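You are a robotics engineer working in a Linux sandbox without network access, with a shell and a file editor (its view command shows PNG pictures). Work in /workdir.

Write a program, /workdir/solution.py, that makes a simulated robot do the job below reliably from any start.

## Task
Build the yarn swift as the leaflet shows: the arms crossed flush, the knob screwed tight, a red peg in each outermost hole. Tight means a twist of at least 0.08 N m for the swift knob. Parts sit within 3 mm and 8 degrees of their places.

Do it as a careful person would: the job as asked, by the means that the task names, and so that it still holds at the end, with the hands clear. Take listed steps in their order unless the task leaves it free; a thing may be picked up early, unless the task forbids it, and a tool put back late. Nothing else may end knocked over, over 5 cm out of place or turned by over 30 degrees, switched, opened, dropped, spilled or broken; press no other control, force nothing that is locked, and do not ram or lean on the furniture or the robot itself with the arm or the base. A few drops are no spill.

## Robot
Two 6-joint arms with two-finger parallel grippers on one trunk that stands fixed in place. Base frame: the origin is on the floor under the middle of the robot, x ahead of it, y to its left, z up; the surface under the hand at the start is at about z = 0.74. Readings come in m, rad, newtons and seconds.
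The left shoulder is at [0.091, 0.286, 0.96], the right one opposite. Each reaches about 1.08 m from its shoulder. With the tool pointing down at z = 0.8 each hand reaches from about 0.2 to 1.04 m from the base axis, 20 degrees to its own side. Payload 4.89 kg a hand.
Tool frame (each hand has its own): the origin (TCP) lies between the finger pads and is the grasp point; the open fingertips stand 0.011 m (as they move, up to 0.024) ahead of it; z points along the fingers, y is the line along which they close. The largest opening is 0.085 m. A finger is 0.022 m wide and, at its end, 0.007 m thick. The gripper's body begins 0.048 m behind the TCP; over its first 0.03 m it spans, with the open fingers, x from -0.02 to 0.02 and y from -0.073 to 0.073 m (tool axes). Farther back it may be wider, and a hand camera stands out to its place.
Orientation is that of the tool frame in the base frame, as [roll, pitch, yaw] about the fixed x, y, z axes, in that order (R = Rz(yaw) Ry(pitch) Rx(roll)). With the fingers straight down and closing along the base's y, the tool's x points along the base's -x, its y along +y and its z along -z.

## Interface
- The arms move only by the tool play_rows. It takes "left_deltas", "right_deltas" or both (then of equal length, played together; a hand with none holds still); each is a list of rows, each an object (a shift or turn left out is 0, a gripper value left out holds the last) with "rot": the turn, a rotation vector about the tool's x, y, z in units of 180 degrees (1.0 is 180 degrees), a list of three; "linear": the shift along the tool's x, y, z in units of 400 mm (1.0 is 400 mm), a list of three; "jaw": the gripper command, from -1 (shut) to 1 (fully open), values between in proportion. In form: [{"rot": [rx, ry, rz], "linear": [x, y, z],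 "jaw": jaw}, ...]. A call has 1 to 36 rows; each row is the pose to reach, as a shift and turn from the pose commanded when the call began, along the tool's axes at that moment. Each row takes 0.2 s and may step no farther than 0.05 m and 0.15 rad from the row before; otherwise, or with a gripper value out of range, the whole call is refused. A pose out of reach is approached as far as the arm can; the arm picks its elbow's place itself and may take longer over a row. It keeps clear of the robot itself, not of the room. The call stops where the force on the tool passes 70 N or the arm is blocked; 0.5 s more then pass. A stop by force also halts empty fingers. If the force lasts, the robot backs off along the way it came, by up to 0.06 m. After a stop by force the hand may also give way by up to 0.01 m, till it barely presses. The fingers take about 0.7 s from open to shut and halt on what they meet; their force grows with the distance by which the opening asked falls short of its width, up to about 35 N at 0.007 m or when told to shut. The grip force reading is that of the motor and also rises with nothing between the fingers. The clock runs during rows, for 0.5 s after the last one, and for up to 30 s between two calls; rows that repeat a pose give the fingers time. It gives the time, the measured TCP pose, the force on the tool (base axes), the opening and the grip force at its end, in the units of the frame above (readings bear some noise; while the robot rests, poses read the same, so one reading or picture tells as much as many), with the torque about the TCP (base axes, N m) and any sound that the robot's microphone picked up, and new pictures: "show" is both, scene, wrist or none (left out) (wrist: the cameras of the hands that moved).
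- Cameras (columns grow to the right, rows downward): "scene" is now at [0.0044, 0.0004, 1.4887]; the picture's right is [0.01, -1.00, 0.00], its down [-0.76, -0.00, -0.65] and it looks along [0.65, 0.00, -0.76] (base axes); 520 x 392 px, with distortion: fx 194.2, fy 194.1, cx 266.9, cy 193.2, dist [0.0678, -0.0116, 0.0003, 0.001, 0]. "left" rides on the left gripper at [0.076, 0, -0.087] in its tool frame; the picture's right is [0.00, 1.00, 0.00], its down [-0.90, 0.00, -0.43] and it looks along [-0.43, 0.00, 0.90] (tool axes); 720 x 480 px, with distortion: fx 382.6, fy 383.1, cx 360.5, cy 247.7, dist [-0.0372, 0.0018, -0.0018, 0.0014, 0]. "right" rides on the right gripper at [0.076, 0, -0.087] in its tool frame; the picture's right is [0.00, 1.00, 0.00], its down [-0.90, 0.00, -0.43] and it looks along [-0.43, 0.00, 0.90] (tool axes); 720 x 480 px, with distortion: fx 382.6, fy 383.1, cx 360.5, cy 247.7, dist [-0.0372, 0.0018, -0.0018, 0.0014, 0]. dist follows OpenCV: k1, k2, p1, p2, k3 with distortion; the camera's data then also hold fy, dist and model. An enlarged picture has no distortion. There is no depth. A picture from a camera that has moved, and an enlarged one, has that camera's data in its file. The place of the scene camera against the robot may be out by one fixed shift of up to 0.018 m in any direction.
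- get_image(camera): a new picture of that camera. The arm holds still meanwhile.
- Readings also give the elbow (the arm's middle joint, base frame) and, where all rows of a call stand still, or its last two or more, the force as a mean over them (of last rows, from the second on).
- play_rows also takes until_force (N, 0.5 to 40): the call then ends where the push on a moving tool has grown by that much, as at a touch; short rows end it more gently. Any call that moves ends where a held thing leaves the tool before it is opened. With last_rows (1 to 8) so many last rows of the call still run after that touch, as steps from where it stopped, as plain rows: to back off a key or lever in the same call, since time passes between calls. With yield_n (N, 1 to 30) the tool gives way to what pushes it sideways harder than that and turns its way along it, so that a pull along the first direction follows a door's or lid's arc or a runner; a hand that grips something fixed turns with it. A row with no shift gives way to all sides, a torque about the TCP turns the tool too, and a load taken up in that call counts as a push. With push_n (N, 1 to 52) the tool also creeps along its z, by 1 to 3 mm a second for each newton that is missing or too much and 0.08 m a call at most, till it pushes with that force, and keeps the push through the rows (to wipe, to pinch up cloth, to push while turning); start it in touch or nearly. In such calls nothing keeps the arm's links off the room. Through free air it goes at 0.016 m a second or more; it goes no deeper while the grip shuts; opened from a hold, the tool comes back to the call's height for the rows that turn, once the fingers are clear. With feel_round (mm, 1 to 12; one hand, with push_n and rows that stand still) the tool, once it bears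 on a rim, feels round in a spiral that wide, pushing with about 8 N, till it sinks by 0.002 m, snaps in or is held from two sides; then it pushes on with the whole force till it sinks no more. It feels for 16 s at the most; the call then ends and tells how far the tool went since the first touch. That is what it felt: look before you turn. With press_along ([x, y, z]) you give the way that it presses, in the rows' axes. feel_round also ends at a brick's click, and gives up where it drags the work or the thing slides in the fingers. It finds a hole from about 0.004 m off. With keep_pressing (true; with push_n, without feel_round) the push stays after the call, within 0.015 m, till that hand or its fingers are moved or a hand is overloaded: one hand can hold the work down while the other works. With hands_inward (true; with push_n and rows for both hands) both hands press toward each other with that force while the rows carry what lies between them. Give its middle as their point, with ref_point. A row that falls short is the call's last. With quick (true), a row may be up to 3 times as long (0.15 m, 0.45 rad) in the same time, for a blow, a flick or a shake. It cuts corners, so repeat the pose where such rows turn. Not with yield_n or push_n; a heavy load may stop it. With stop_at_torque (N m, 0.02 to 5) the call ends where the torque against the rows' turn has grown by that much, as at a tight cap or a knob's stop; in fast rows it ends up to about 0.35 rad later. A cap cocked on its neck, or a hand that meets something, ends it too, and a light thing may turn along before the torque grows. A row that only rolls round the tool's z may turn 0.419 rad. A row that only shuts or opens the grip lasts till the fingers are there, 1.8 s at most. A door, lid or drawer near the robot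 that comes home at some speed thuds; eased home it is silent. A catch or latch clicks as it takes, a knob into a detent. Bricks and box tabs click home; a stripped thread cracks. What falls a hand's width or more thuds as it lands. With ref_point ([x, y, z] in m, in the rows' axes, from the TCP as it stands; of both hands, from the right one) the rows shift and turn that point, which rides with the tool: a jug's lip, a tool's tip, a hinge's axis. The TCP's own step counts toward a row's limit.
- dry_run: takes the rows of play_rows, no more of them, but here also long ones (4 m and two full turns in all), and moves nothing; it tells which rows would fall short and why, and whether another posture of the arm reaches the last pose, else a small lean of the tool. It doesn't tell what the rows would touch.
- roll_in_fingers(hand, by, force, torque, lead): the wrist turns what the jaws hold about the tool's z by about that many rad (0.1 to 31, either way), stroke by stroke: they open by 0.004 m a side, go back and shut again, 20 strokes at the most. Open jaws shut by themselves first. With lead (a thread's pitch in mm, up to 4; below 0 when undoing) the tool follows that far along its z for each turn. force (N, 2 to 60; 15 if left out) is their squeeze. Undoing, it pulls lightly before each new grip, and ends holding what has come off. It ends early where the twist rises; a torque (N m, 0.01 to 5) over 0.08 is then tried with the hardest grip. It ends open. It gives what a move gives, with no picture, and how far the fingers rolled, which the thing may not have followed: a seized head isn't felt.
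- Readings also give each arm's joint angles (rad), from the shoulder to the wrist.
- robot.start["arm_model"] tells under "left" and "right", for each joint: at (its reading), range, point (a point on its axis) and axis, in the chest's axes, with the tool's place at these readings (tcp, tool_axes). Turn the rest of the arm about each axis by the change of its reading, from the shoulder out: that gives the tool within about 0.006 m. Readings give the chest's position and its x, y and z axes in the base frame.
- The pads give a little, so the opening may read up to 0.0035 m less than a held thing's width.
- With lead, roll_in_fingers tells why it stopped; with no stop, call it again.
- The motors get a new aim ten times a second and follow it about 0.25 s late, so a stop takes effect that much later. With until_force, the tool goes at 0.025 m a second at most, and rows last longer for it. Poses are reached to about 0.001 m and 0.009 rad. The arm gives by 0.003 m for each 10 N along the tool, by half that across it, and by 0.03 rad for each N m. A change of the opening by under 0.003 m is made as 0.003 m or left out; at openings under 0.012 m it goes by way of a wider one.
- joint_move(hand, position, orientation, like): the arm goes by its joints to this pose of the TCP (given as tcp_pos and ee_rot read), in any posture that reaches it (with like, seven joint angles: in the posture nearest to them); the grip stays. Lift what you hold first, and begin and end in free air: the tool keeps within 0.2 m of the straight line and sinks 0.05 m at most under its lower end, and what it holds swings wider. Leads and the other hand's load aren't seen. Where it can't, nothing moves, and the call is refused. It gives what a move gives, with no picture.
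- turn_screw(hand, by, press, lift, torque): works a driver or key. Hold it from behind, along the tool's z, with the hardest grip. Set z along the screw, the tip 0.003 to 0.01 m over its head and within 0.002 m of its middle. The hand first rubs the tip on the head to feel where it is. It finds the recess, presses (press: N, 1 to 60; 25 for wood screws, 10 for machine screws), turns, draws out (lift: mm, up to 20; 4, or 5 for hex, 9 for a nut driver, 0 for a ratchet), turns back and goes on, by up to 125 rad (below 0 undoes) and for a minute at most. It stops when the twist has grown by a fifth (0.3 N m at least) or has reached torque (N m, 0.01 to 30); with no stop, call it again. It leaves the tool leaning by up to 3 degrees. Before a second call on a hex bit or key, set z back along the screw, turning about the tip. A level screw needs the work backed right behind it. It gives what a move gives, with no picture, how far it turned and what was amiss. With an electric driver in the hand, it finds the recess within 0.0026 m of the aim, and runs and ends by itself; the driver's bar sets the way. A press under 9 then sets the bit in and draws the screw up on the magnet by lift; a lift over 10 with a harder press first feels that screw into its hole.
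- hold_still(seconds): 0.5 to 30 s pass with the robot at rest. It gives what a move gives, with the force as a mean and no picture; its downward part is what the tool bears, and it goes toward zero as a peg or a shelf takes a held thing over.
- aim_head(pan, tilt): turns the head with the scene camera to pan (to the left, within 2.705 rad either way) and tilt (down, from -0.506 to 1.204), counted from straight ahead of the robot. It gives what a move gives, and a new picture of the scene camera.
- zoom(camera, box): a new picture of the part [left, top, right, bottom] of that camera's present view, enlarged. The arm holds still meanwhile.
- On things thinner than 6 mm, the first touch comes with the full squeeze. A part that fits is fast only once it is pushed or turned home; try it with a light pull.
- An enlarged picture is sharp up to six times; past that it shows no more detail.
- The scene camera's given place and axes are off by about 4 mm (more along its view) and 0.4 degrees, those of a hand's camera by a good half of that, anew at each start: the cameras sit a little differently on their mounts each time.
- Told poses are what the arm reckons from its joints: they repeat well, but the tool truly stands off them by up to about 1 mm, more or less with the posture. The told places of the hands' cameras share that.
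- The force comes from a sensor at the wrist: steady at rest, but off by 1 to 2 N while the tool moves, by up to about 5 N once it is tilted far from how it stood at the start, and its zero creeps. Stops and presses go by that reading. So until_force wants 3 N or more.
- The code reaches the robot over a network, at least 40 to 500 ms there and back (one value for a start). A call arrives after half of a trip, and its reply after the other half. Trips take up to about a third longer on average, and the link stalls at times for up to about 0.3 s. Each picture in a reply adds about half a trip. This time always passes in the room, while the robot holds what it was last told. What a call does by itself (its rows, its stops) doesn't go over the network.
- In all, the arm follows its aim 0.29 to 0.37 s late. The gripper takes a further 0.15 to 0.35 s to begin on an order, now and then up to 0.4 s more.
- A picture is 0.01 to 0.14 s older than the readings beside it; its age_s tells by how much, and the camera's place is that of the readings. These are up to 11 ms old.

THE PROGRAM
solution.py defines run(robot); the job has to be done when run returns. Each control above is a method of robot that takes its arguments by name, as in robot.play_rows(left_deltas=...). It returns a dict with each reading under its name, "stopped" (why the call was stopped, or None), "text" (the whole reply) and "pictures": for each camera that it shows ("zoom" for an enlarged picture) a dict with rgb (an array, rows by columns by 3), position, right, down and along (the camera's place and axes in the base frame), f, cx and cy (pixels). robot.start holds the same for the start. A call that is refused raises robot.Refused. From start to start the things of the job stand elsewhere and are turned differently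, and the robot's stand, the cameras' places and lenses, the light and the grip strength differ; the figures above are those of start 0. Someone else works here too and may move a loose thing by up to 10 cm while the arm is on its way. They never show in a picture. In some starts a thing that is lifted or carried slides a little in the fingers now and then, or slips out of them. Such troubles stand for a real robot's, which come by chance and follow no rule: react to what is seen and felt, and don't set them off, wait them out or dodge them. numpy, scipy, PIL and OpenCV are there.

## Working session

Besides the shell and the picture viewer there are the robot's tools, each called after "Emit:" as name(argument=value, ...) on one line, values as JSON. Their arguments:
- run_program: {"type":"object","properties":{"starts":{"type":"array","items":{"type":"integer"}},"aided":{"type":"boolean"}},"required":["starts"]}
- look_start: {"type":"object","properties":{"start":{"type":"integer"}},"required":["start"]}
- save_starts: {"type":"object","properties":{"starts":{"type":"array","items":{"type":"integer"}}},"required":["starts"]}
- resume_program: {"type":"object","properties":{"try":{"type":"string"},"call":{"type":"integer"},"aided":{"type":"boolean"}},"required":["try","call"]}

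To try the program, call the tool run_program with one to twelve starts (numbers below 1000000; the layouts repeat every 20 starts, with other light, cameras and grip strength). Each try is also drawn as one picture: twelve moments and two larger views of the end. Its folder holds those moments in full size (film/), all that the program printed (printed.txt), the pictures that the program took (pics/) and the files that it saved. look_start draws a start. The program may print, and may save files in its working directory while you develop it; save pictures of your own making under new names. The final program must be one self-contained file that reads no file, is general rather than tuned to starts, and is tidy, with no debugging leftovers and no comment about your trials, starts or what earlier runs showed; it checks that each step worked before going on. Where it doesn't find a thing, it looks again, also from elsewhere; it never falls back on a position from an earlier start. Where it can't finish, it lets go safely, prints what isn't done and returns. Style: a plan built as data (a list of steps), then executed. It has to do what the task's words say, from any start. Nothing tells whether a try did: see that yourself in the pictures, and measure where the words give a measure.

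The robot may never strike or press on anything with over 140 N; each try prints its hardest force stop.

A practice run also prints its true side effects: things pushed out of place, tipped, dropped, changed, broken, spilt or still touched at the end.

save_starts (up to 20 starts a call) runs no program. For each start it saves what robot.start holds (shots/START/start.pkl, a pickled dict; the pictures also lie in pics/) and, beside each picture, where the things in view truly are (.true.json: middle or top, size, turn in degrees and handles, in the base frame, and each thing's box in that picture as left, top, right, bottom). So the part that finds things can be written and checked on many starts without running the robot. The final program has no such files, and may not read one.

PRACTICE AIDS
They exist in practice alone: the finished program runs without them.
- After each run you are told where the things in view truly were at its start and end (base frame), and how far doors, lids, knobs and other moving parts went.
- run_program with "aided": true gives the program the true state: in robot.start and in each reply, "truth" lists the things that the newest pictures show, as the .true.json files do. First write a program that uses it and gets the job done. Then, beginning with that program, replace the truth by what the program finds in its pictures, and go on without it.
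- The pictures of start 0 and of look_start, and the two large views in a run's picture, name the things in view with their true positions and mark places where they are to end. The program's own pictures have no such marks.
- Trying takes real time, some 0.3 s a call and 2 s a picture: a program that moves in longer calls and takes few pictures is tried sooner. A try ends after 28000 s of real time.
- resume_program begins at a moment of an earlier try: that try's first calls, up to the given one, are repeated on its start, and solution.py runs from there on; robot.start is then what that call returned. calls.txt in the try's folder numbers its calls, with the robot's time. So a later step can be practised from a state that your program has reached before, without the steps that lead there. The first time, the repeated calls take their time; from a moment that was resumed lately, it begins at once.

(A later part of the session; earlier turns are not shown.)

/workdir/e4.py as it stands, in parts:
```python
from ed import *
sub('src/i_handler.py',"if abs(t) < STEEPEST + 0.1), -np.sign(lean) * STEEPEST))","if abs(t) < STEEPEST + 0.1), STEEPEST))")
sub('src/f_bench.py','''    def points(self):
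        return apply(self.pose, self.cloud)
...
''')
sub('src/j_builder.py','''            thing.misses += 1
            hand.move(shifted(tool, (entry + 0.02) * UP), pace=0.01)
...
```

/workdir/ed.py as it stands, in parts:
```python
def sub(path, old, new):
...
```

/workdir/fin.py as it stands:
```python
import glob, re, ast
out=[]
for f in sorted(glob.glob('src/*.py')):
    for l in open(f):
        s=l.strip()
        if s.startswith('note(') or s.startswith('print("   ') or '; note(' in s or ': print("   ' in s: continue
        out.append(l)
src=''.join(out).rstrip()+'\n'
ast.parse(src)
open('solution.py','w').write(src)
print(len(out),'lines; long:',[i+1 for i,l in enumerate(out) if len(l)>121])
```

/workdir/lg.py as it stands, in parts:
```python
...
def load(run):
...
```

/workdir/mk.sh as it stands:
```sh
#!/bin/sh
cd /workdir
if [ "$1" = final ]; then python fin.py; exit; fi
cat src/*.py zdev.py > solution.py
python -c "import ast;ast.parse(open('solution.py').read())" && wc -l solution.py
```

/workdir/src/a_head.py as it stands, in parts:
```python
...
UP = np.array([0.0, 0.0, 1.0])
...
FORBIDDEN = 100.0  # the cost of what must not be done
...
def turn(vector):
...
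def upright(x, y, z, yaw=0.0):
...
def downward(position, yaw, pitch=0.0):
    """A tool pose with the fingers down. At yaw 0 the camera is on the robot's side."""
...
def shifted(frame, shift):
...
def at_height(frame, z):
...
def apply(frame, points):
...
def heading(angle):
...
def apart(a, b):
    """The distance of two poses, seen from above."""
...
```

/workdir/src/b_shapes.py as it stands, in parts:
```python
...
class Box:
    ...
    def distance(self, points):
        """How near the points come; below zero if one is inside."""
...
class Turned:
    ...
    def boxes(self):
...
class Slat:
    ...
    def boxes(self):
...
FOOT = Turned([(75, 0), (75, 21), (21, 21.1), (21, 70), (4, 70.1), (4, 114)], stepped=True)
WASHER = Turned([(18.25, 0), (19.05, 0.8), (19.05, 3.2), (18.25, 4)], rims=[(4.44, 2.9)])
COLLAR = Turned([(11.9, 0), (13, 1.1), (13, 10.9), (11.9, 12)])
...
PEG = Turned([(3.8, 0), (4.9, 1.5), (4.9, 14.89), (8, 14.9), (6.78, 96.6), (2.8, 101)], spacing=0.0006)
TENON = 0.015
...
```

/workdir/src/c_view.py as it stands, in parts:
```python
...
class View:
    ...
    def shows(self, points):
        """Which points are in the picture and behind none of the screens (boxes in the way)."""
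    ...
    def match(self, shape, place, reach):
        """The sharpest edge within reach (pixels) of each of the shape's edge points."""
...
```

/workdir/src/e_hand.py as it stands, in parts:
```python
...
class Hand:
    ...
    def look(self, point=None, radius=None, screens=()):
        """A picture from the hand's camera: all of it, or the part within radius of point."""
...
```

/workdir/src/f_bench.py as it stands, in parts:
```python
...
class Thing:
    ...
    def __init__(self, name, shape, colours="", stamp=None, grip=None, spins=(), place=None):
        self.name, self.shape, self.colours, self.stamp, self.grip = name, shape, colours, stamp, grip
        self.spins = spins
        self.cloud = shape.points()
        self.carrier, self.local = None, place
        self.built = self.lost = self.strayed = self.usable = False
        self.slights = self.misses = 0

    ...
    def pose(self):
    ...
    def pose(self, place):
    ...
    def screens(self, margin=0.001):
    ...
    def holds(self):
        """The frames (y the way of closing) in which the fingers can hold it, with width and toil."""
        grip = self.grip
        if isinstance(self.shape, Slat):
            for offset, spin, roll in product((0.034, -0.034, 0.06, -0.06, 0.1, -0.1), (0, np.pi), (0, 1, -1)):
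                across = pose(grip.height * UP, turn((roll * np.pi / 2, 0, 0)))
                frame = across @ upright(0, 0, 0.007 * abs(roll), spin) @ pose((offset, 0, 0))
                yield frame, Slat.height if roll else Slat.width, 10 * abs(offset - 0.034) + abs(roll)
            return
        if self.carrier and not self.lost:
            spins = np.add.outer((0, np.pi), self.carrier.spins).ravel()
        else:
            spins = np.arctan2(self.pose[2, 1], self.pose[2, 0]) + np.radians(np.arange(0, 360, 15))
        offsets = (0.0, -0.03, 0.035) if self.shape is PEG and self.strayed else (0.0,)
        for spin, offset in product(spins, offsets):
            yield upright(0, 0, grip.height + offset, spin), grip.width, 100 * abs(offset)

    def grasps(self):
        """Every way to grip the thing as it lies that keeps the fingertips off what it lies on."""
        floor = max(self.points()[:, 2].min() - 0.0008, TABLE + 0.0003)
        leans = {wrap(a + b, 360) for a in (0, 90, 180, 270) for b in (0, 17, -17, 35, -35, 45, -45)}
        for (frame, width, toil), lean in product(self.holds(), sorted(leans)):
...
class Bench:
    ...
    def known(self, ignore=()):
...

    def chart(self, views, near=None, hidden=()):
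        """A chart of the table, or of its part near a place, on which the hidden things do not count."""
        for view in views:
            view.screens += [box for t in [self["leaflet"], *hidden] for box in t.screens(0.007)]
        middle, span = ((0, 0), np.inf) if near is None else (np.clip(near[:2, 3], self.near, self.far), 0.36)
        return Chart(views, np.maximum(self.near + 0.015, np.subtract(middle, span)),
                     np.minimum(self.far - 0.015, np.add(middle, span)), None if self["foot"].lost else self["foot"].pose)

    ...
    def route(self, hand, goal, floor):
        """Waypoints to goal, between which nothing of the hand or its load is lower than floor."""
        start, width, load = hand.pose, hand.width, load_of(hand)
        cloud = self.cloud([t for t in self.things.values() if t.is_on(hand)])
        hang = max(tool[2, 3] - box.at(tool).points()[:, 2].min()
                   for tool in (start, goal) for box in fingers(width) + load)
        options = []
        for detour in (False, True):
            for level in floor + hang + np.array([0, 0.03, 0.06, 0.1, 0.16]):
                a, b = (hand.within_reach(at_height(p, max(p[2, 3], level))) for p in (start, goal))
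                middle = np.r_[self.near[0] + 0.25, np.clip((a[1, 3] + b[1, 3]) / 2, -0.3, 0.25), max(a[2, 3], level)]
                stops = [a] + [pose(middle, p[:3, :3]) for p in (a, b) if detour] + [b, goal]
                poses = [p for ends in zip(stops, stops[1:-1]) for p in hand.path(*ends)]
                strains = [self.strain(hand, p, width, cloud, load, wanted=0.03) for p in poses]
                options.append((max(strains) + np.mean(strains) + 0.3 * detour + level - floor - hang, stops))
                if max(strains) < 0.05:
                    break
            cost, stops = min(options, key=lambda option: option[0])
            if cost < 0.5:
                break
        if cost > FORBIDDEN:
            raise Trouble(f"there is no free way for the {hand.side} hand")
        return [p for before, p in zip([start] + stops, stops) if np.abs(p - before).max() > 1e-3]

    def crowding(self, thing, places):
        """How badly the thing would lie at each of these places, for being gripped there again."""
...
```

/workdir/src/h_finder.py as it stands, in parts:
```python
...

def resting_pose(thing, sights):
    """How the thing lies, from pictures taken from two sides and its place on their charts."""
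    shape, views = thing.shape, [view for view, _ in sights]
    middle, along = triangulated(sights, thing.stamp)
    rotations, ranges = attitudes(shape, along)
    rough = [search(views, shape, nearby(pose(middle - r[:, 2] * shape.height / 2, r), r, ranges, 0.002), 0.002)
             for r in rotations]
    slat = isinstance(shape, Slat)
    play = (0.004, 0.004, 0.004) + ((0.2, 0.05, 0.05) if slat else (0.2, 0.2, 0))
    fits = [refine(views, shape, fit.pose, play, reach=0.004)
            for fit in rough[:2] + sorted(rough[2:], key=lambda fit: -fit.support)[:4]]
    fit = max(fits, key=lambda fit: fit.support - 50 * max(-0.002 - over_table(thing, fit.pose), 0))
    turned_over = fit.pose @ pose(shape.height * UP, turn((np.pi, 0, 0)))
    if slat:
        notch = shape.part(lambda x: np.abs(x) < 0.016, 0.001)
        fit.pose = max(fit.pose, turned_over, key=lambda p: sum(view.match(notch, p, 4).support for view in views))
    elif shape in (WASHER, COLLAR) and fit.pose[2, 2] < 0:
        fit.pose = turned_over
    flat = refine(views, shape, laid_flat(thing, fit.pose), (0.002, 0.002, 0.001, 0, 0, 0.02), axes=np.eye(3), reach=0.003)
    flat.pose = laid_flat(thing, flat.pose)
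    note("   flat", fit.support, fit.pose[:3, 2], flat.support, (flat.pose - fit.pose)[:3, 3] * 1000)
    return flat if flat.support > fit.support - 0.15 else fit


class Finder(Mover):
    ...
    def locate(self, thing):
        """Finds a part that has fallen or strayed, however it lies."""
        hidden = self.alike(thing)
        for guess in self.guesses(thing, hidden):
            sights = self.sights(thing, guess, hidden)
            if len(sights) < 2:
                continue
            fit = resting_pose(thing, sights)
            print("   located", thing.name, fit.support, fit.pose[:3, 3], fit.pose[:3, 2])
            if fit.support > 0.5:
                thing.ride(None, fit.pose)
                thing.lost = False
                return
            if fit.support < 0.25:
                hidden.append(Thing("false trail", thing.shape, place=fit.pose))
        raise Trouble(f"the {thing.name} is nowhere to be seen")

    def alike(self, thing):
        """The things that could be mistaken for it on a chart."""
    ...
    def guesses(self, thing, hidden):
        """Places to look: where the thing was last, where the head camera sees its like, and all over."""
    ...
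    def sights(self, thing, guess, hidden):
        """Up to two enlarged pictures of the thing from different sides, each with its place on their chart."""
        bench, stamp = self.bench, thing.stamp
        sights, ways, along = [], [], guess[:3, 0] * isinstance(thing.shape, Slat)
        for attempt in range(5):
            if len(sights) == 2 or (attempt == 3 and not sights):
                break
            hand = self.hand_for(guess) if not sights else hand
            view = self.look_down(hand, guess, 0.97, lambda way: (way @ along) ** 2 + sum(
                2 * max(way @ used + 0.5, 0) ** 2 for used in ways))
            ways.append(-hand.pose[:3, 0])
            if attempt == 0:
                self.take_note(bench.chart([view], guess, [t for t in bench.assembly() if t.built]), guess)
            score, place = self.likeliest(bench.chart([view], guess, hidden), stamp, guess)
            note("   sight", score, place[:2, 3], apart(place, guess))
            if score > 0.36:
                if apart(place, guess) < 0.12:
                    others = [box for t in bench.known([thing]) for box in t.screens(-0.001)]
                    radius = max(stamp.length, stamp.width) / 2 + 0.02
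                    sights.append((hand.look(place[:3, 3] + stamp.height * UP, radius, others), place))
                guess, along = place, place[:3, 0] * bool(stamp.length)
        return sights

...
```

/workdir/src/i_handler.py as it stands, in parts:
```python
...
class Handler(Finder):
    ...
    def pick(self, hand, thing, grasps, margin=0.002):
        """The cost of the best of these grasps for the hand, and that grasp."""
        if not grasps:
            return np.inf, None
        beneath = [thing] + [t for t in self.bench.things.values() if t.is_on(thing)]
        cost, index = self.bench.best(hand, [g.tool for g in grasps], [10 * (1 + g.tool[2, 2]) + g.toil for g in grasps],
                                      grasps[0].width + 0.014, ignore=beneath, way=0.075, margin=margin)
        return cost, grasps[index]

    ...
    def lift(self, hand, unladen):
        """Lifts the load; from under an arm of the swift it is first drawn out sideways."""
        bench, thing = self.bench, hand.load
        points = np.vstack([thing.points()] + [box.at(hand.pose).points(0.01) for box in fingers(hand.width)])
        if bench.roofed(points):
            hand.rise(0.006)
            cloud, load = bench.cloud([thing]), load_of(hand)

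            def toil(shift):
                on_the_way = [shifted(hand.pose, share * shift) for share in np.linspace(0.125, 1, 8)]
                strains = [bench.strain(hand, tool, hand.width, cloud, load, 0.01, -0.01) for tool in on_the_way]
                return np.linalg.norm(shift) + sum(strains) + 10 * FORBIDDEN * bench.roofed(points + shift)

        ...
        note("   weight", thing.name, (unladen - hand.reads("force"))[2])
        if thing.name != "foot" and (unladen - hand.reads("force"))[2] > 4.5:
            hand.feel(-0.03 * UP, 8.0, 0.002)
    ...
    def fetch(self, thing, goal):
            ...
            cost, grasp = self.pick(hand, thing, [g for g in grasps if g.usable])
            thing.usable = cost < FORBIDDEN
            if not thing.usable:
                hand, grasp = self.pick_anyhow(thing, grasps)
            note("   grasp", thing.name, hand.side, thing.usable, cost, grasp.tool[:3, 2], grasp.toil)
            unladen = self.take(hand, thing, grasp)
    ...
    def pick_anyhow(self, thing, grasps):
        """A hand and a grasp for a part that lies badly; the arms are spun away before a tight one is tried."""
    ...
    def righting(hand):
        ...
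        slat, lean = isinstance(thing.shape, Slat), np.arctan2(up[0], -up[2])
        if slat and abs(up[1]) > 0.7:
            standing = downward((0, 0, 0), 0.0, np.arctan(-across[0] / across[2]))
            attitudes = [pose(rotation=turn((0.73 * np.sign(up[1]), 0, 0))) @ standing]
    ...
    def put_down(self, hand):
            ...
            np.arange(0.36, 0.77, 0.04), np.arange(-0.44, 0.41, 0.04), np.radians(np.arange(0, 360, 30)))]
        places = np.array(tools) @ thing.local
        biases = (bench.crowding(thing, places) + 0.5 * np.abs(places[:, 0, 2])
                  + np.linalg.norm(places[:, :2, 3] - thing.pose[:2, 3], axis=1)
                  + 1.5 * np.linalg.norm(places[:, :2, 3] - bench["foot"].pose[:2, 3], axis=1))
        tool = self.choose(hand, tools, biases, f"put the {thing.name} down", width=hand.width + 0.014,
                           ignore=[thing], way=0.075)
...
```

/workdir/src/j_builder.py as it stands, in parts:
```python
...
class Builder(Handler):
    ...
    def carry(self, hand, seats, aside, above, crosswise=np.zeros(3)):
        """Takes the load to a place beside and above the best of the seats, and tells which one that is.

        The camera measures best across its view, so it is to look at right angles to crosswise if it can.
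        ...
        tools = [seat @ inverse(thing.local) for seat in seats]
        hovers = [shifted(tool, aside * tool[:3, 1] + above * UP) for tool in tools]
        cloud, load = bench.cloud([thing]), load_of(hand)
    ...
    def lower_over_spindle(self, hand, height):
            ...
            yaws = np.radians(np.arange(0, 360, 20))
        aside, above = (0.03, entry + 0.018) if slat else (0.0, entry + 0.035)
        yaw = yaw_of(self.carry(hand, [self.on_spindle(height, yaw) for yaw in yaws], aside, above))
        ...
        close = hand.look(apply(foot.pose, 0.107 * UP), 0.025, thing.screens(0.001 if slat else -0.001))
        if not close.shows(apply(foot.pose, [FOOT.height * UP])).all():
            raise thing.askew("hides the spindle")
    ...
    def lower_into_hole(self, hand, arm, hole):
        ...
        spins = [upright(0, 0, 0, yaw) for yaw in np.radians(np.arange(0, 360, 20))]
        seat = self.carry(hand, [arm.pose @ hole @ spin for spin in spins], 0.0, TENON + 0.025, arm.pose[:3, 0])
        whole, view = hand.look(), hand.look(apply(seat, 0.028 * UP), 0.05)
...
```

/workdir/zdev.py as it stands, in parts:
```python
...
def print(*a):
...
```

```bash
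cd /workdir && cat > e1.py <<'EOF'
from ed import *
# 1: hover beyond the spindle
J='src/j_builder.py'
sub(J,'''        """Takes the load to a place beside and above the best of the seats, and tells which one that is.
''','''        """Takes the load to a place aside (tool's x, y) and above the best of the seats, and tells which that is.
''')
sub(J,"hovers = [shifted(tool, aside * tool[:3, 1] + above * UP) for tool in tools]",
      "hovers = [at_height(shifted(tool, tool[:3, :2] @ aside), tool[2, 3] + above) for tool in tools]")
sub(J,"aside, above = (0.03, entry + 0.018) if slat else (0.0, entry + 0.035)",
      "aside, above = ((0, 0.03), entry + 0.018) if slat else ((-0.014, 0), entry + 0.035)")
sub(J,"if not close.shows(apply(foot.pose, [FOOT.height * UP])).all():","if not close.shows(apply(foot.pose, [0.105 * UP])).all():")
sub(J,"for spin in spins], 0.0, TENON + 0.025","for spin in spins], (0, 0), TENON + 0.025")
# 2
H='src/i_handler.py'
sub(H,'[2] > 4.5:','[2] > 3.3:')
# 3
F='src/h_finder.py'
sub(F,'''def resting_pose(thing, sights):
    """How the thing lies, from pictures taken from two sides and its place on their charts."""''',
'''def resting_pose(thing, sights, props):
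    """How the thing lies, from pictures from two sides and its place on their charts; it may lean on the props."""''')
sub(F,'''    return flat if flat.support > fit.support - 0.15 else fit''',
'''    propped = min(box.distance(apply(fit.pose, thing.cloud)) for box in props) < 0.004
    return flat if flat.support > fit.support - (0.15 if propped else 0.35) else fit''')
sub(F,'''        hidden = self.alike(thing)
        for guess in self.guesses(thing, hidden):
            sights = self.sights(thing, guess, hidden)
            if len(sights) < 2:
                continue
            fit = resting_pose(thing, sights)''','''        hidden = self.alike(thing)
        for guess in self.guesses(thing, hidden):
            sights = self.sights(thing, guess, hidden)
            if len(sights) < 2:
                continue
            fit = resting_pose(thing, sights, self.bench.boxes([thing]))''')
sub(F,'''                if apart(place, guess) < 0.12:
                    others = [box for t in bench.known([thing]) for box in t.screens(-0.001)]
                    radius = max(stamp.length, stamp.width) / 2 + 0.02
                    sights.append((hand.look(place[:3, 3] + stamp.height * UP, radius, others), place))
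                guess, along = place, place[:3, 0] * bool(stamp.length)
''','''                ray = [shifted(place, (view.eye - place[:3, 3]) * share) for share in np.arange(0, 0.41, 0.05)]
                nearest = min(ray if thing.shape is PEG else [place], key=lambda spot: apart(spot, guess))
                if apart(nearest, guess) < 0.12:
                    radius = max(stamp.length, stamp.width) / 2 + 0.02
                    sights.append((hand.look(nearest[:3, 3] + stamp.height * UP, radius, bench.boxes([thing])), place))
                guess, along = nearest, place[:3, 0] * bool(stamp.length)
''')
B='src/f_bench.py'
sub(B,'''    def chart(self, views, near=None, hidden=()):''','''    def boxes(self, ignore=()):
        return [box for t in self.known(ignore) for box in t.screens(-0.001)]

    def chart(self, views, near=None, hidden=()):''')
# 4: grips across the faces
sub(B,'''            yield upright(0, 0, grip.height + offset, spin), grip.width, 100 * abs(offset)
''','''            yield upright(0, 0, grip.height + offset, spin), grip.width, 100 * abs(offset)
        if self.shape in (WASHER, COLLAR) and self.strayed:
            on_edge = upright(0, 0, grip.height, spins[0]) @ pose(rotation=turn((0, np.pi / 2, 0)))
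            for spin in (-np.pi / 2, np.pi / 2):
                yield on_edge @ upright(0, 0, 0, spin), self.shape.height, 1.0 if self.slights % 2 else 5.0
''')
sub(H,'''        if slat and abs(up[1]) > 0.7:
            standing = downward((0, 0, 0), 0.0, np.arctan(-across[0] / across[2]))''',
'''        if abs(up[1]) > 0.7:  # held by its faces: let go past its tipping point, it falls flat
            standing = downward((0, 0, 0), 0.0, np.arctan(-across[0] / across[2]) if slat else 0.0)''')
sub(H,"grasps[0].width + 0.014, ignore=beneath","thing.grip.width + 0.014, ignore=beneath")
# 6
sub(H,'''            thing.usable = cost < FORBIDDEN
            if not thing.usable:
                hand, grasp = self.pick_anyhow(thing, grasps)
''','''            if cost > FORBIDDEN:
                hand, grasp = self.pick_anyhow(thing, grasps)
            thing.usable = grasp.usable
''')
sub(H,'''        places = np.array(tools) @ thing.local
        biases = (bench.crowding(thing, places) + 0.5 * np.abs(places[:, 0, 2])
''','''        places = np.array(tools) @ thing.local
        thing.rests += 1
        variety = 0.3 * (thing.rests > 2) * (1 + np.array(tools)[:, :3, 1] @ heading(2.1 * thing.rests))
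        biases = (bench.crowding(thing, places) + 0.5 * np.abs(places[:, 0, 2]) + variety
''')
sub(B,"self.slights = self.misses = 0","self.slights = self.misses = self.rests = 0")
EOF
python e1.py && ./mk.sh && python res.py 037_start85 300 2 && ls runs/037_start85 && python - <<'EOF'
import pickle
for r in ('037_start85','037_start86'):
    S=pickle.load(open(f'/workdir/runs/{r}/states.pkl','rb')); print(r,[(c,pickle.loads(s)['step'][:18]) for c,s in S.items()][8:])
EOF
```

```text
2076 solution.py
calls.txt
film
film.png
log.pkl
notes.txt
pics
printed.txt
solution.py
states.pkl
trace.txt
037_start85 [(128, 'put the washer on '), (154, 'put the washer on '), (182, 'put the washer on '), (204, 'put the washer on '), (237, 'put on the arm wit'), (262, 'cross it with the '), (285, 'put on the collar'), (300, 'put on the collar'), (316, 'put on the collar'), (330, 'put on the collar'), (344, 'put on the collar'), (361, 'put on the collar'), (375, 'put on the collar'), (390, 'put on the collar'), (405, 'take the hands cle')]
037_start86 [(157, 'put on the collar'), (174, 'put on the collar'), (201, 'screw the knob tig'), (218, 'screw the knob tig'), (344, 'set the first peg'), (363, 'set the first peg'), (400, 'set the second peg'), (417, 'set the second peg'), (493, 'set the second peg'), (569, 'set the second peg'), (645, 'set the second peg'), (721, 'set the second peg'), (797, 'set the second peg'), (873, 'set the second peg'), (948, 'take the hands cle')]
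```

Emit:
resume_program(try="037_start85", call=300, aided=true)

```text
start 85: the program ran to its end; ended at 995 s after 110 calls; force stops 0; side effects: none; picture: runs/038_start85/film.png
truly, at the start (base frame, m): 
truly, at the end (base frame, m): swift foot middle [0.506, -0.005, 0.797], turned 3.0 degrees; swift arm middle [0.507, -0.005, 0.822], turned -51.0 degrees; swift arm middle [0.507, -0.005, 0.822], turned -141.0 degrees; red swift peg middle [0.547, 0.354, 0.799], turned -71.0 degrees; red swift peg middle [0.563, 0.306, 0.799], turned -71.0 degrees; red swift peg middle [0.579, 0.259, 0.799], turned -71.0 degrees; red swift peg middle [0.595, 0.212, 0.799], turned -71.0 degrees; brass collar middle [0.507, -0.005, 0.836], turned -82.0 degrees; swift knob middle [0.506, -0.005, 0.86], turned -174.0 degrees
[308]    located collar 0.791 [ 0.531 -0.008  0.842] [-0.548 -0.836  0.033]
[336]    located collar 0.931 [0.439 0.235 0.74 ] [-0.  0.  1.]
[410] t 994.6 cpu 8.972
```

```bash
cd /workdir && grep -n "grasp\|put down" runs/038_start85/notes.txt | cut -c1-150; python res.py 037_start86 417 1
```

```text
8:[308]    grasp collar left False inf [-0.018 -0.027 -0.999] 5.0
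11:[317]    put down collar [0.44  0.24  0.768] [ 0.    -0.667 -0.745] [-0.001 -0.746  0.666]
18:[336]    grasp collar left True 0.001 [ 0. -0. -1.] 0.0
28:[361]    grasp knob right True 0.0 [ 0.  0. -1.] 0.0
```

Emit:
resume_program(try="037_start86", call=417, aided=true)

```text
start 86: the program ran to its end; ended at 1140 s after 32 calls; force stops 0; side effects: none; picture: runs/039_start86/film.png
truly, at the start (base frame, m): 
truly, at the end (base frame, m): swift foot middle [0.563, 0.009, 0.797], turned 61.0 degrees; swift arm middle [0.564, 0.008, 0.822], turned 113.0 degrees; swift arm middle [0.563, 0.009, 0.822], turned 23.0 degrees; red swift peg middle [0.723, 0.375, 0.799], turned -118.0 degrees; red swift peg middle [0.7, 0.331, 0.799], turned -118.0 degrees; red swift peg middle [0.629, -0.149, 0.865], turned -148.0 degrees; red swift peg middle [0.498, 0.165, 0.865], turned 172.0 degrees; brass collar middle [0.563, 0.008, 0.836], turned 106.0 degrees; swift knob middle [0.563, 0.009, 0.86], turned -61.0 degrees
[427]    located second peg 0.686 [0.646 0.044 0.813] [-0.  0.  1.]
[449] t 1140.0 cpu 4.83
```

```bash
cd /workdir && ./mk.sh
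```

```text
2076 solution.py
```

Emit:
run_program(starts=[125,126,129,132,133,134,137,138], aided=true)

```text
start 125: the program ran to its end; ended at 683 s after 297 calls; force stops 0; side effects: none; picture: runs/040_start125/film.png
truly, at the start (base frame, m): 
truly, at the end (base frame, m): swift foot middle [0.475, 0.025, 0.797], turned 9.0 degrees; swift arm middle [0.475, 0.025, 0.822], turned -53.0 degrees; swift arm middle [0.475, 0.025, 0.822], turned -143.0 degrees; red swift peg middle [0.339, -0.076, 0.865], turned -85.0 degrees; red swift peg middle [0.612, 0.127, 0.865], turned -86.0 degrees; red swift peg middle [0.577, -0.111, 0.865], turned 15.0 degrees; red swift peg middle [0.374, 0.161, 0.866], turned 5.0 degrees; brass collar middle [0.475, 0.025, 0.836], turned 2.0 degrees; swift knob middle [0.475, 0.025, 0.86], turned -168.0 degrees
[297] t 682.9 cpu 27.289

start 126: the program ran to its end; ended at 785 s after 314 calls; force stops 0; side effects: none; picture: runs/040_start126/film.png
truly, at the start (base frame, m): 
truly, at the end (base frame, m): swift foot middle [0.567, 0.1, 0.797], turned 60.0 degrees; swift arm middle [0.567, 0.099, 0.822], turned 89.0 degrees; swift arm middle [0.567, 0.099, 0.822], turned -1.0 degrees; red swift peg middle [0.737, 0.096, 0.865], turned 96.0 degrees; red swift peg middle [0.397, 0.103, 0.865], turned 118.0 degrees; red swift peg middle [0.563, -0.071, 0.865], turned 149.0 degrees; red swift peg middle [0.571, 0.269, 0.865], turned -152.0 degrees; brass collar middle [0.567, 0.1, 0.836], turned 51.0 degrees; swift knob middle [0.567, 0.1, 0.86], turned -67.0 degrees
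[86]    STOP play_rows stopped in row 8 (left hand): the held thing left the tool; the commanded pose is now the measured one
[87] put on the arm with its notch up: the lower arm slipped out of the fingers
[95]    located lower arm 0.814 [0.445 0.244 0.74 ] [0. 0. 1.]
[314] t 784.8 cpu 33.498

start 129: the program ran to its end; ended at 800 s after 289 calls; force stops 0; side effects: none; picture: runs/040_start129/film.png
truly, at the start (base frame, m): 
truly, at the end (base frame, m): swift foot middle [0.567, 0.009, 0.797], turned -17.0 degrees; swift arm middle [0.567, 0.01, 0.822], turned -142.0 degrees; swift arm middle [0.567, 0.01, 0.822], turned -52.0 degrees; red swift peg middle [0.67, -0.124, 0.865], turned -113.0 degrees; red swift peg middle [0.463, 0.145, 0.865], turned -124.0 degrees; red swift peg middle [0.701, 0.113, 0.865], turned -71.0 degrees; red swift peg middle [0.432, -0.094, 0.865], turned -82.0 degrees; brass collar middle [0.566, 0.01, 0.836], turned 42.0 degrees; swift knob middle [0.567, 0.009, 0.86], turned 64.0 degrees
[289] t 800.2 cpu 26.519

start 132: the program ran to its end; ended at 674 s after 285 calls; force stops 0; side effects: none; picture: runs/040_start132/film.png
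truly, at the start (base frame, m): 
truly, at the end (base frame, m): swift foot middle [0.602, 0.004, 0.797], turned 86.0 degrees; swift arm middle [0.602, 0.004, 0.822], turned -128.0 degrees; swift arm middle [0.602, 0.004, 0.822], turned 142.0 degrees; red swift peg middle [0.467, 0.108, 0.865], turned 24.0 degrees; red swift peg middle [0.736, -0.099, 0.865], turned 20.0 degrees; red swift peg middle [0.706, 0.139, 0.865], turned -70.0 degrees; red swift peg middle [0.498, -0.13, 0.865], turned -70.0 degrees; brass collar middle [0.602, 0.005, 0.836], turned 15.0 degrees; swift knob middle [0.602, 0.004, 0.86], turned -20.0 degrees
[285] t 674.3 cpu 25.022

start 133: the program ran to its end; ended at 821 s after 327 calls; force stops 0; side effects: none; picture: runs/040_start133/film.png
truly, at the start (base frame, m): 
truly, at the end (base frame, m): swift foot middle [0.549, 0.129, 0.797], turned 32.0 degrees; white glide washer middle [0.549, 0.13, 0.812], turned -54.0 degrees; swift arm middle [0.55, 0.129, 0.822], turned 5.0 degrees; swift arm middle [0.55, 0.129, 0.822], turned 95.0 degrees; red swift peg middle [0.534, 0.298, 0.866], turned -144.0 degrees; red swift peg middle [0.565, -0.04, 0.865], turned -160.0 degrees; red swift peg middle [0.719, 0.144, 0.865], turned 122.0 degrees; red swift peg middle [0.38, 0.113, 0.866], turned 122.0 degrees; brass collar middle [0.549, 0.129, 0.836], turned -11.0 degrees; swift knob middle [0.549, 0.129, 0.86], turned -112.0 degrees
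[89]    STOP play_rows stopped in row 4 (left hand): the held thing left the tool; the commanded pose is now the measured one
[90] put on the arm with its notch up: the lower arm slipped out of the fingers
[99]    located lower arm 0.786 [0.376 0.259 0.74 ] [-0. -0.  1.]
[327] t 821.1 cpu 30.106

start 134: the program ran to its end; ended at 808 s after 286 calls; force stops 0; side effects: none; picture: runs/040_start134/film.png
truly, at the start (base frame, m): 
truly, at the end (base frame, m): swift foot middle [0.676, 0.068, 0.797], turned -88.0 degrees; swift arm middle [0.676, 0.068, 0.822], turned 119.0 degrees; swift arm middle [0.676, 0.068, 0.822], turned 29.0 degrees; red swift peg middle [0.824, 0.15, 0.865], turned 150.0 degrees; red swift peg middle [0.527, -0.014, 0.865], turned 149.0 degrees; red swift peg middle [0.759, -0.081, 0.865], turned -121.0 degrees; red swift peg middle [0.594, 0.216, 0.865], turned -121.0 degrees; brass collar middle [0.676, 0.068, 0.836], turned 41.0 degrees; swift knob middle [0.676, 0.068, 0.86], turned -6.0 degrees
[20] calibrate the left camera: the left camera's pictures of the foot disagree
[286] t 808.0 cpu 27.131

start 137: the program ran to its end; ended at 744 s after 287 calls; force stops 0; side effects: none; picture: runs/040_start137/film.png
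truly, at the start (base frame, m): 
truly, at the end (base frame, m): swift foot middle [0.626, 0.04, 0.797], turned 125.0 degrees; swift arm middle [0.627, 0.041, 0.822], turned 21.0 degrees; swift arm middle [0.627, 0.04, 0.822], turned -69.0 degrees; red swift peg middle [0.688, -0.118, 0.865], turned 9.0 degrees; red swift peg middle [0.565, 0.199, 0.865], turned -7.0 degrees; red swift peg middle [0.785, 0.102, 0.865], turned -97.0 degrees; red swift peg middle [0.468, -0.021, 0.865], turned -97.0 degrees; brass collar middle [0.627, 0.04, 0.836], turned 61.0 degrees; swift knob middle [0.626, 0.04, 0.86], turned -120.0 degrees
[287] t 744.0 cpu 27.62

start 138: the program ran to its end; ended at 799 s after 307 calls; force stops 0; side effects: none; picture: runs/040_start138/film.png
truly, at the start (base frame, m): 
truly, at the end (base frame, m): swift foot middle [0.594, 0.012, 0.797], turned -33.0 degrees; swift arm middle [0.594, 0.012, 0.822], turned 139.0 degrees; swift arm middle [0.594, 0.012, 0.822], turned 49.0 degrees; red swift peg middle [0.483, -0.117, 0.865], turned -69.0 degrees; red swift peg middle [0.706, 0.14, 0.865], turned -69.0 degrees; red swift peg middle [0.723, -0.1, 0.865], turned 39.0 degrees; red swift peg middle [0.466, 0.124, 0.865], turned 21.0 degrees; brass collar middle [0.594, 0.012, 0.836], turned 130.0 degrees; swift knob middle [0.594, 0.012, 0.86], turned -177.0 degrees
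[91]    STOP play_rows stopped in row 5 (right hand): the held thing left the tool; the commanded pose is now the measured one
[92] cross it with the arm with its notch down: the upper arm slipped out of the fingers
[102]    located upper arm 0.774 [ 0.517 -0.318  0.74 ] [-0.  0.  1.]
[124] cross it with the arm with its notch down: the upper arm did not slide home
[129]    SLID upper arm 0.91 [-0.586  0.077  2.418] [ 0.    -0.034  0.005]
[307] t 798.6 cpu 31.708
```

```bash
cd /workdir && grep -h "calibration" runs/040*/notes.txt | awk '{printf "%s/%s ",$3,$4}'; echo; head -12 runs/040_start134/notes.txt | cut -c1-170; cat > stats.py <<'EOF'
import sys,glob,re,collections,numpy as np
D=collections.defaultdict(list)
for pat in sys.argv[1:]:
  for f in glob.glob(f'runs/{pat}*/notes.txt'):
    for l in open(f):
        m=re.match(r'\[\d+\]\s+(close look|confirm|weight) ([a-z ]+?) (-?[\d.]+)',l)
        if m: D[m[1]+' '+m[2].split()[-1]].append(float(m[3]))
        m=re.match(r'\[\d+\]\s+(thread|hole|disc|cross) (-?[\d.]+)',l)
        if m: D[m[1]].append(float(m[2]))
for k,v in sorted(D.items()): print(f'{k:20s} n={len(v):3d} min {min(v):.2f} p10 {np.percentile(v,10):.2f} med {np.median(v):.2f} max {max(v):.2f}')
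EOF
python stats.py 040; for r in runs/040*; do grep twist $r/notes.txt | awk '{printf "%s ",$3}'; echo; done
```

```text
7/0.682 7/0.7 7/0.76 7/0.689 7/0.679 7/0.753 7/0.926 7/0.77 7/0.737 7/0.752 1/0.868 7/0.717 7/0.76 7/0.761 7/0.679 7/0.705 7/0.854 
[8]    notch [0.526 0.102] 0.902 0.346
[9]    notch [ 0.557 -0.355] 0.282 0.868
[9]    survey 0.88 {'foot': 0.97, 'block': 0.75, 'upper arm': 0.93, 'lower arm': 0.96, 'rest': 0.92, 'collar': 0.85, 'knob': 0.9}
[9] done: find the parts
[11]    head shift [20.   1.5  0. ] 2
[11]    disc 0.793 0
[20]    calibration 1 0.868
[20] calibrate the left camera: the left camera's pictures of the foot disagree
[22]    disc 1.0 0
[31]    calibration 7 0.717
[31] done: calibrate the left camera
[34]    disc 1.0 0
close look arm       n= 19 min 0.91 p10 0.92 med 0.98 max 0.99
close look collar    n=  8 min 0.73 p10 0.77 med 0.80 max 0.91
close look foot      n=  5 min 1.00 p10 1.00 med 1.00 max 1.00
close look knob      n=  8 min 0.94 p10 0.95 med 0.97 max 1.00
close look peg       n= 32 min 0.62 p10 0.67 med 0.73 max 0.85
close look washer    n=  8 min 0.97 p10 0.98 med 0.99 max 1.00
confirm arm          n= 16 min 0.63 p10 0.65 med 0.70 max 0.78
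confirm collar       n=  8 min 0.83 p10 0.85 med 0.90 max 1.00
confirm knob         n=  8 min 0.93 p10 0.94 med 0.96 max 0.98
confirm peg          n= 32 min 0.59 p10 0.68 med 0.79 max 0.85
confirm washer       n=  8 min 0.84 p10 0.85 med 0.87 max 0.88
cross                n= 18 min 0.72 p10 0.73 med 0.89 max 0.99
disc                 n= 38 min 0.54 p10 0.67 med 0.90 max 1.00
hole                 n= 32 min 0.85 p10 0.91 med 0.98 max 1.00
thread               n= 41 min 0.87 p10 0.93 med 0.96 max 1.00
weight arm           n= 18 min 0.70 p10 1.00 med 1.50 max 2.50
weight collar        n=  8 min 0.50 p10 0.64 med 0.95 max 1.50
weight foot          n=  5 min 3.60 p10 3.64 med 4.00 max 4.30
weight knob          n=  8 min -0.20 p10 -0.13 med 0.70 max 1.10
weight peg           n= 32 min -0.10 p10 0.01 med 0.70 max 1.40
weight washer        n=  8 min 0.10 p10 0.24 med 0.55 max 1.80
the 0.05 0.06 0.06 0.11 0.07 0.09 0.05 0.12 0.13 0.28 0.14 
the 0.08 0.07 0.11 0.12 0.1 0.12 0.1 0.14 0.28 0.56 
the 0.11 0.07 0.07 0.12 0.14 0.13 0.11 0.16 0.12 0.16 0.21 0.15 0.18 
the 0.08 0.11 0.13 0.1 0.11 0.15 0.1 0.01 0.11 0.24 0.28 
the 0.08 0.06 0.06 0.13 0.11 0.1 0.11 0.07 0.08 0.13 0.21 0.1 0.14 0.11 0.07 0.22 0.29 
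the 0.07 0.06 0.11 0.08 0.13 0.12 0.18 0.13 0.2 0.5 
the 0.1 0.09 0.1 0.12 0.14 0.08 0.12 0.09 0.18 0.39 
the 0.09 0.13 0.12 0.15 0.16 0.12 0.14 0.12 0.14 0.21 0.37 
```

```bash
cd /workdir; grep -h "roll\|twist" runs/040_start129/notes.txt | cut -c1-170; grep -n "roll\|push_n" runs/040_start129/trace.txt | cut -c1-200 | head -20
```

```text
[166]    roll None 12.008 [  2.025  -1.501 146.3  ] 0.049
[168]    roll None 12.008 [  1.525  -2.101 144.   ] 0.049
[170]    roll None 12.008 [  1.825  -1.801 142.3  ] 0.05
[172]    roll the twist at the wrist rose to the torque asked for 1.274 [  1.325  -1.901 142.1  ] 0.05
[178]    twist 0.11 0.881 7.8
[179]    twist 0.07 0.881 7.5
[180]    twist 0.07 0.881 8.2
[181]    twist 0.12 0.88 6.3
[182]    twist 0.14 0.88 7.6
[183]    twist 0.13 0.88 8.1
[184]    twist 0.11 0.88 7.8
[185]    twist 0.16 0.88 7.9
[186]    twist 0.12 0.88 7.3
[187]    twist 0.16 0.88 8.2
[188]    twist 0.21 0.88 8.5
[189]    twist 0.15 0.88 7.5
[190]    twist 0.18 0.88 6.9
113:166 423.5 roll r [0.5672, 0.0093, 0.8863] [3.128, -0.021, -2.484] F[-0.5, 0.2, -0.7] T[-0.06, -0.08, 0.05] w0.0492 g0.1 [('by', 12), ('force', 20), ('lead', 1.25), ('torque', 0.05)] 
115:168 469.2 roll r [0.5667, 0.0087, 0.884] [-3.136, -0.005, 1.225] F[-0.4, -0.8, -0.6] T[0.09, -0.07, 0.04] w0.0492 g0.0 [('by', 12), ('force', 20), ('lead', 1.25), ('torque', 0.05)] 
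117:170 524.0 roll r [0.567, 0.009, 0.8823] [-3.129, -0.002, 1.791] F[-0.6, -0.7, -0.1] T[0.08, -0.11, 0.01] w0.0504 g0.1 [('by', 12), ('force', 20), ('lead', 1.25), ('torque', 0.05)] 
119:172 550.6 roll r [0.5665, 0.0089, 0.8821] [-3.138, 0.007, -2.71] F[-0.2, -0.2, -0.3] T[0.0, -0.03, 0.01] w0.0504 g0.0 [('by', 12), ('force', 20), ('lead', 1.25), ('torque', 0.05)] the twist at the
124:178 563.6 play r [0.5666, 0.0095, 0.8808] [-3.137, 0.002, -2.061] F[0.2, -3.8, 7.8] T[-0.06, -0.04, 0.13] w0.0336 g21.1 [('push_n', 8), ('keep_pressing', True)] 
125:179 565.6 play r [0.5666, 0.0096, 0.8807] [-3.137, -0.002, -2.092] F[0.0, -4.1, 7.5] T[-0.06, 0.02, 0.09] w0.0336 g20.9 [('push_n', 8), ('keep_pressing', True)] 
126:180 567.5 play r [0.5666, 0.0097, 0.8806] [-3.133, -0.002, -2.117] F[-0.3, -4.5, 8.2] T[-0.01, 0.0, 0.09] w0.0336 g20.9 [('push_n', 8), ('keep_pressing', True)] 
127:181 569.4 play r [0.5666, 0.0097, 0.8805] [-3.136, 0.004, -2.149] F[1.4, -0.8, 6.3] T[-0.06, 0.02, 0.14] w0.0336 g21.0 [('push_n', 8), ('keep_pressing', True)] 
128:182 571.3 play r [0.5667, 0.0096, 0.8804] [-3.14, 0.003, -2.183] F[0.4, -1.9, 7.6] T[0.02, -0.12, 0.16] w0.0336 g20.8 [('push_n', 8), ('keep_pressing', True)] 
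129:183 573.2 play r [0.5666, 0.0097, 0.8804] [-3.138, 0.003, -2.206] F[0.6, -1.6, 8.1] T[0.01, -0.04, 0.15] w0.0336 g20.7 [('push_n', 8), ('keep_pressing', True)] 
130:184 575.1 play r [0.5665, 0.0097, 0.8804] [-3.138, 0.007, -2.239] F[0.9, -1.6, 7.8] T[0.03, -0.05, 0.13] w0.0336 g20.6 [('push_n', 8), ('keep_pressing', True)] 
131:185 577.0 play r [0.5665, 0.0097, 0.8803] [-3.138, 0.006, -2.271] F[0.8, -1.4, 7.9] T[-0.02, -0.01, 0.18] w0.0336 g21.3 [('push_n', 8), ('keep_pressing', True)] 
132:186 578.8 play r [0.5665, 0.0097, 0.8803] [-3.138, 0.005, -2.302] F[0.8, -1.6, 7.3] T[0.01, -0.02, 0.14] w0.0336 g21.0 [('push_n', 8), ('keep_pressing', True)] 
133:187 580.9 play r [0.5665, 0.0097, 0.8803] [-3.138, 0.005, -2.33] F[1.2, -1.7, 8.2] T[0.04, -0.06, 0.18] w0.0336 g20.3 [('push_n', 8), ('keep_pressing', True)] 
134:188 582.8 play r [0.5665, 0.0097, 0.8802] [-3.141, 0.005, -2.353] F[0.3, -2.0, 8.5] T[0.03, -0.14, 0.23] w0.0336 g20.5 [('push_n', 8), ('keep_pressing', True)] 
135:189 584.7 play r [0.5667, 0.0096, 0.8799] [-3.136, 0.002, -2.391] F[0.6, -1.8, 7.5] T[0.03, -0.06, 0.17] w0.034 g20.8 [('push_n', 8), ('keep_pressing', True)] 
136:190 586.6 play r [0.5667, 0.0097, 0.8796] [-3.137, 0.004, -2.421] F[1.0, -1.1, 6.9] T[-0.03, -0.04, 0.2] w0.034 g21.2 [('push_n', 8), ('keep_pressing', True)] 
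```

```bash
cd /workdir && sed -i 's/\[2\] > 3.3:/[2] > 3.6:/' src/i_handler.py && ./mk.sh final && awk 'length>120{print NR": "$0}' solution.py && cat > lint.py <<'EOF'
import ast,collections
src=open('solution.py').read(); T=ast.parse(src)
for f in ast.walk(T):
    if isinstance(f,ast.FunctionDef):
        st=collections.Counter(); ld=set()
        for n in ast.walk(f):
            if isinstance(n,ast.Name): (ld.add(n.id) if isinstance(n.ctx,ast.Load) else st.update([n.id]))
        un=[v for v in st if v not in ld and v!='_']+[a.arg for a in f.args.args if a.arg not in ld and a.arg!='self']
        if un: print('unused in',f.name,un)
loads={n.id for n in ast.walk(T) if isinstance(n,ast.Name) and isinstance(n.ctx,ast.Load)}|{n.attr for n in ast.walk(T) if isinstance(n,ast.Attribute) and isinstance(n.ctx,ast.Load)}
defs={n.name for n in ast.walk(T) if isinstance(n,(ast.FunctionDef,ast.ClassDef))}|{n.attr for n in ast.walk(T) if isinstance(n,ast.Attribute) and isinstance(n.ctx,ast.Store)}|{t.id for n in T.body if isinstance(n,ast.Assign) for t in n.targets if isinstance(t,ast.Name)}|{a.asname or a.name for n in T.body if isinstance(n,(ast.Import,ast.ImportFrom)) for a in n.names}
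print('never used:',sorted(d for d in defs-loads if not d.startswith('__')))
EOF
python lint.py; grep -n "print(" solution.py
```

```text
1981 lines; long: [972, 1159, 1197, 1341, 1488, 1600]
972:                      np.minimum(self.far - 0.015, np.add(middle, span)), None if self["foot"].lost else self["foot"].pose)
1159:     leaning = [heading(a) * np.cos(rise) + UP * np.sin(rise) for a in np.arange(0, 6.2, 0.35) for rise in (0, 0.35, 1.05)]
1197:     flat = refine(views, shape, laid_flat(thing, fit.pose), (0.002, 0.002, 0.001, 0, 0, 0.02), axes=np.eye(3), reach=0.003)
1341:         rough = max((search([view], ends, spin @ np.array(steps), 0.0015) for spin in spins), key=lambda fit: fit.support)
1488:         cost, index = self.bench.best(hand, [g.tool for g in grasps], [10 * (1 + g.tool[2, 2]) + g.toil for g in grasps],
1600:         ends = [bench.strain(hand, spin_about(foot, angle) @ tool, opening, bench.cloud(bench.assembly())) for tool in tools]
never used: ['run']
1968:            print(f"{title}: {trouble}")
1970:            print("done:", title)
1980:            print("not done:", "; ".join(title for title, _, _ in PLAN[index:-1] or PLAN[-1:]))
```

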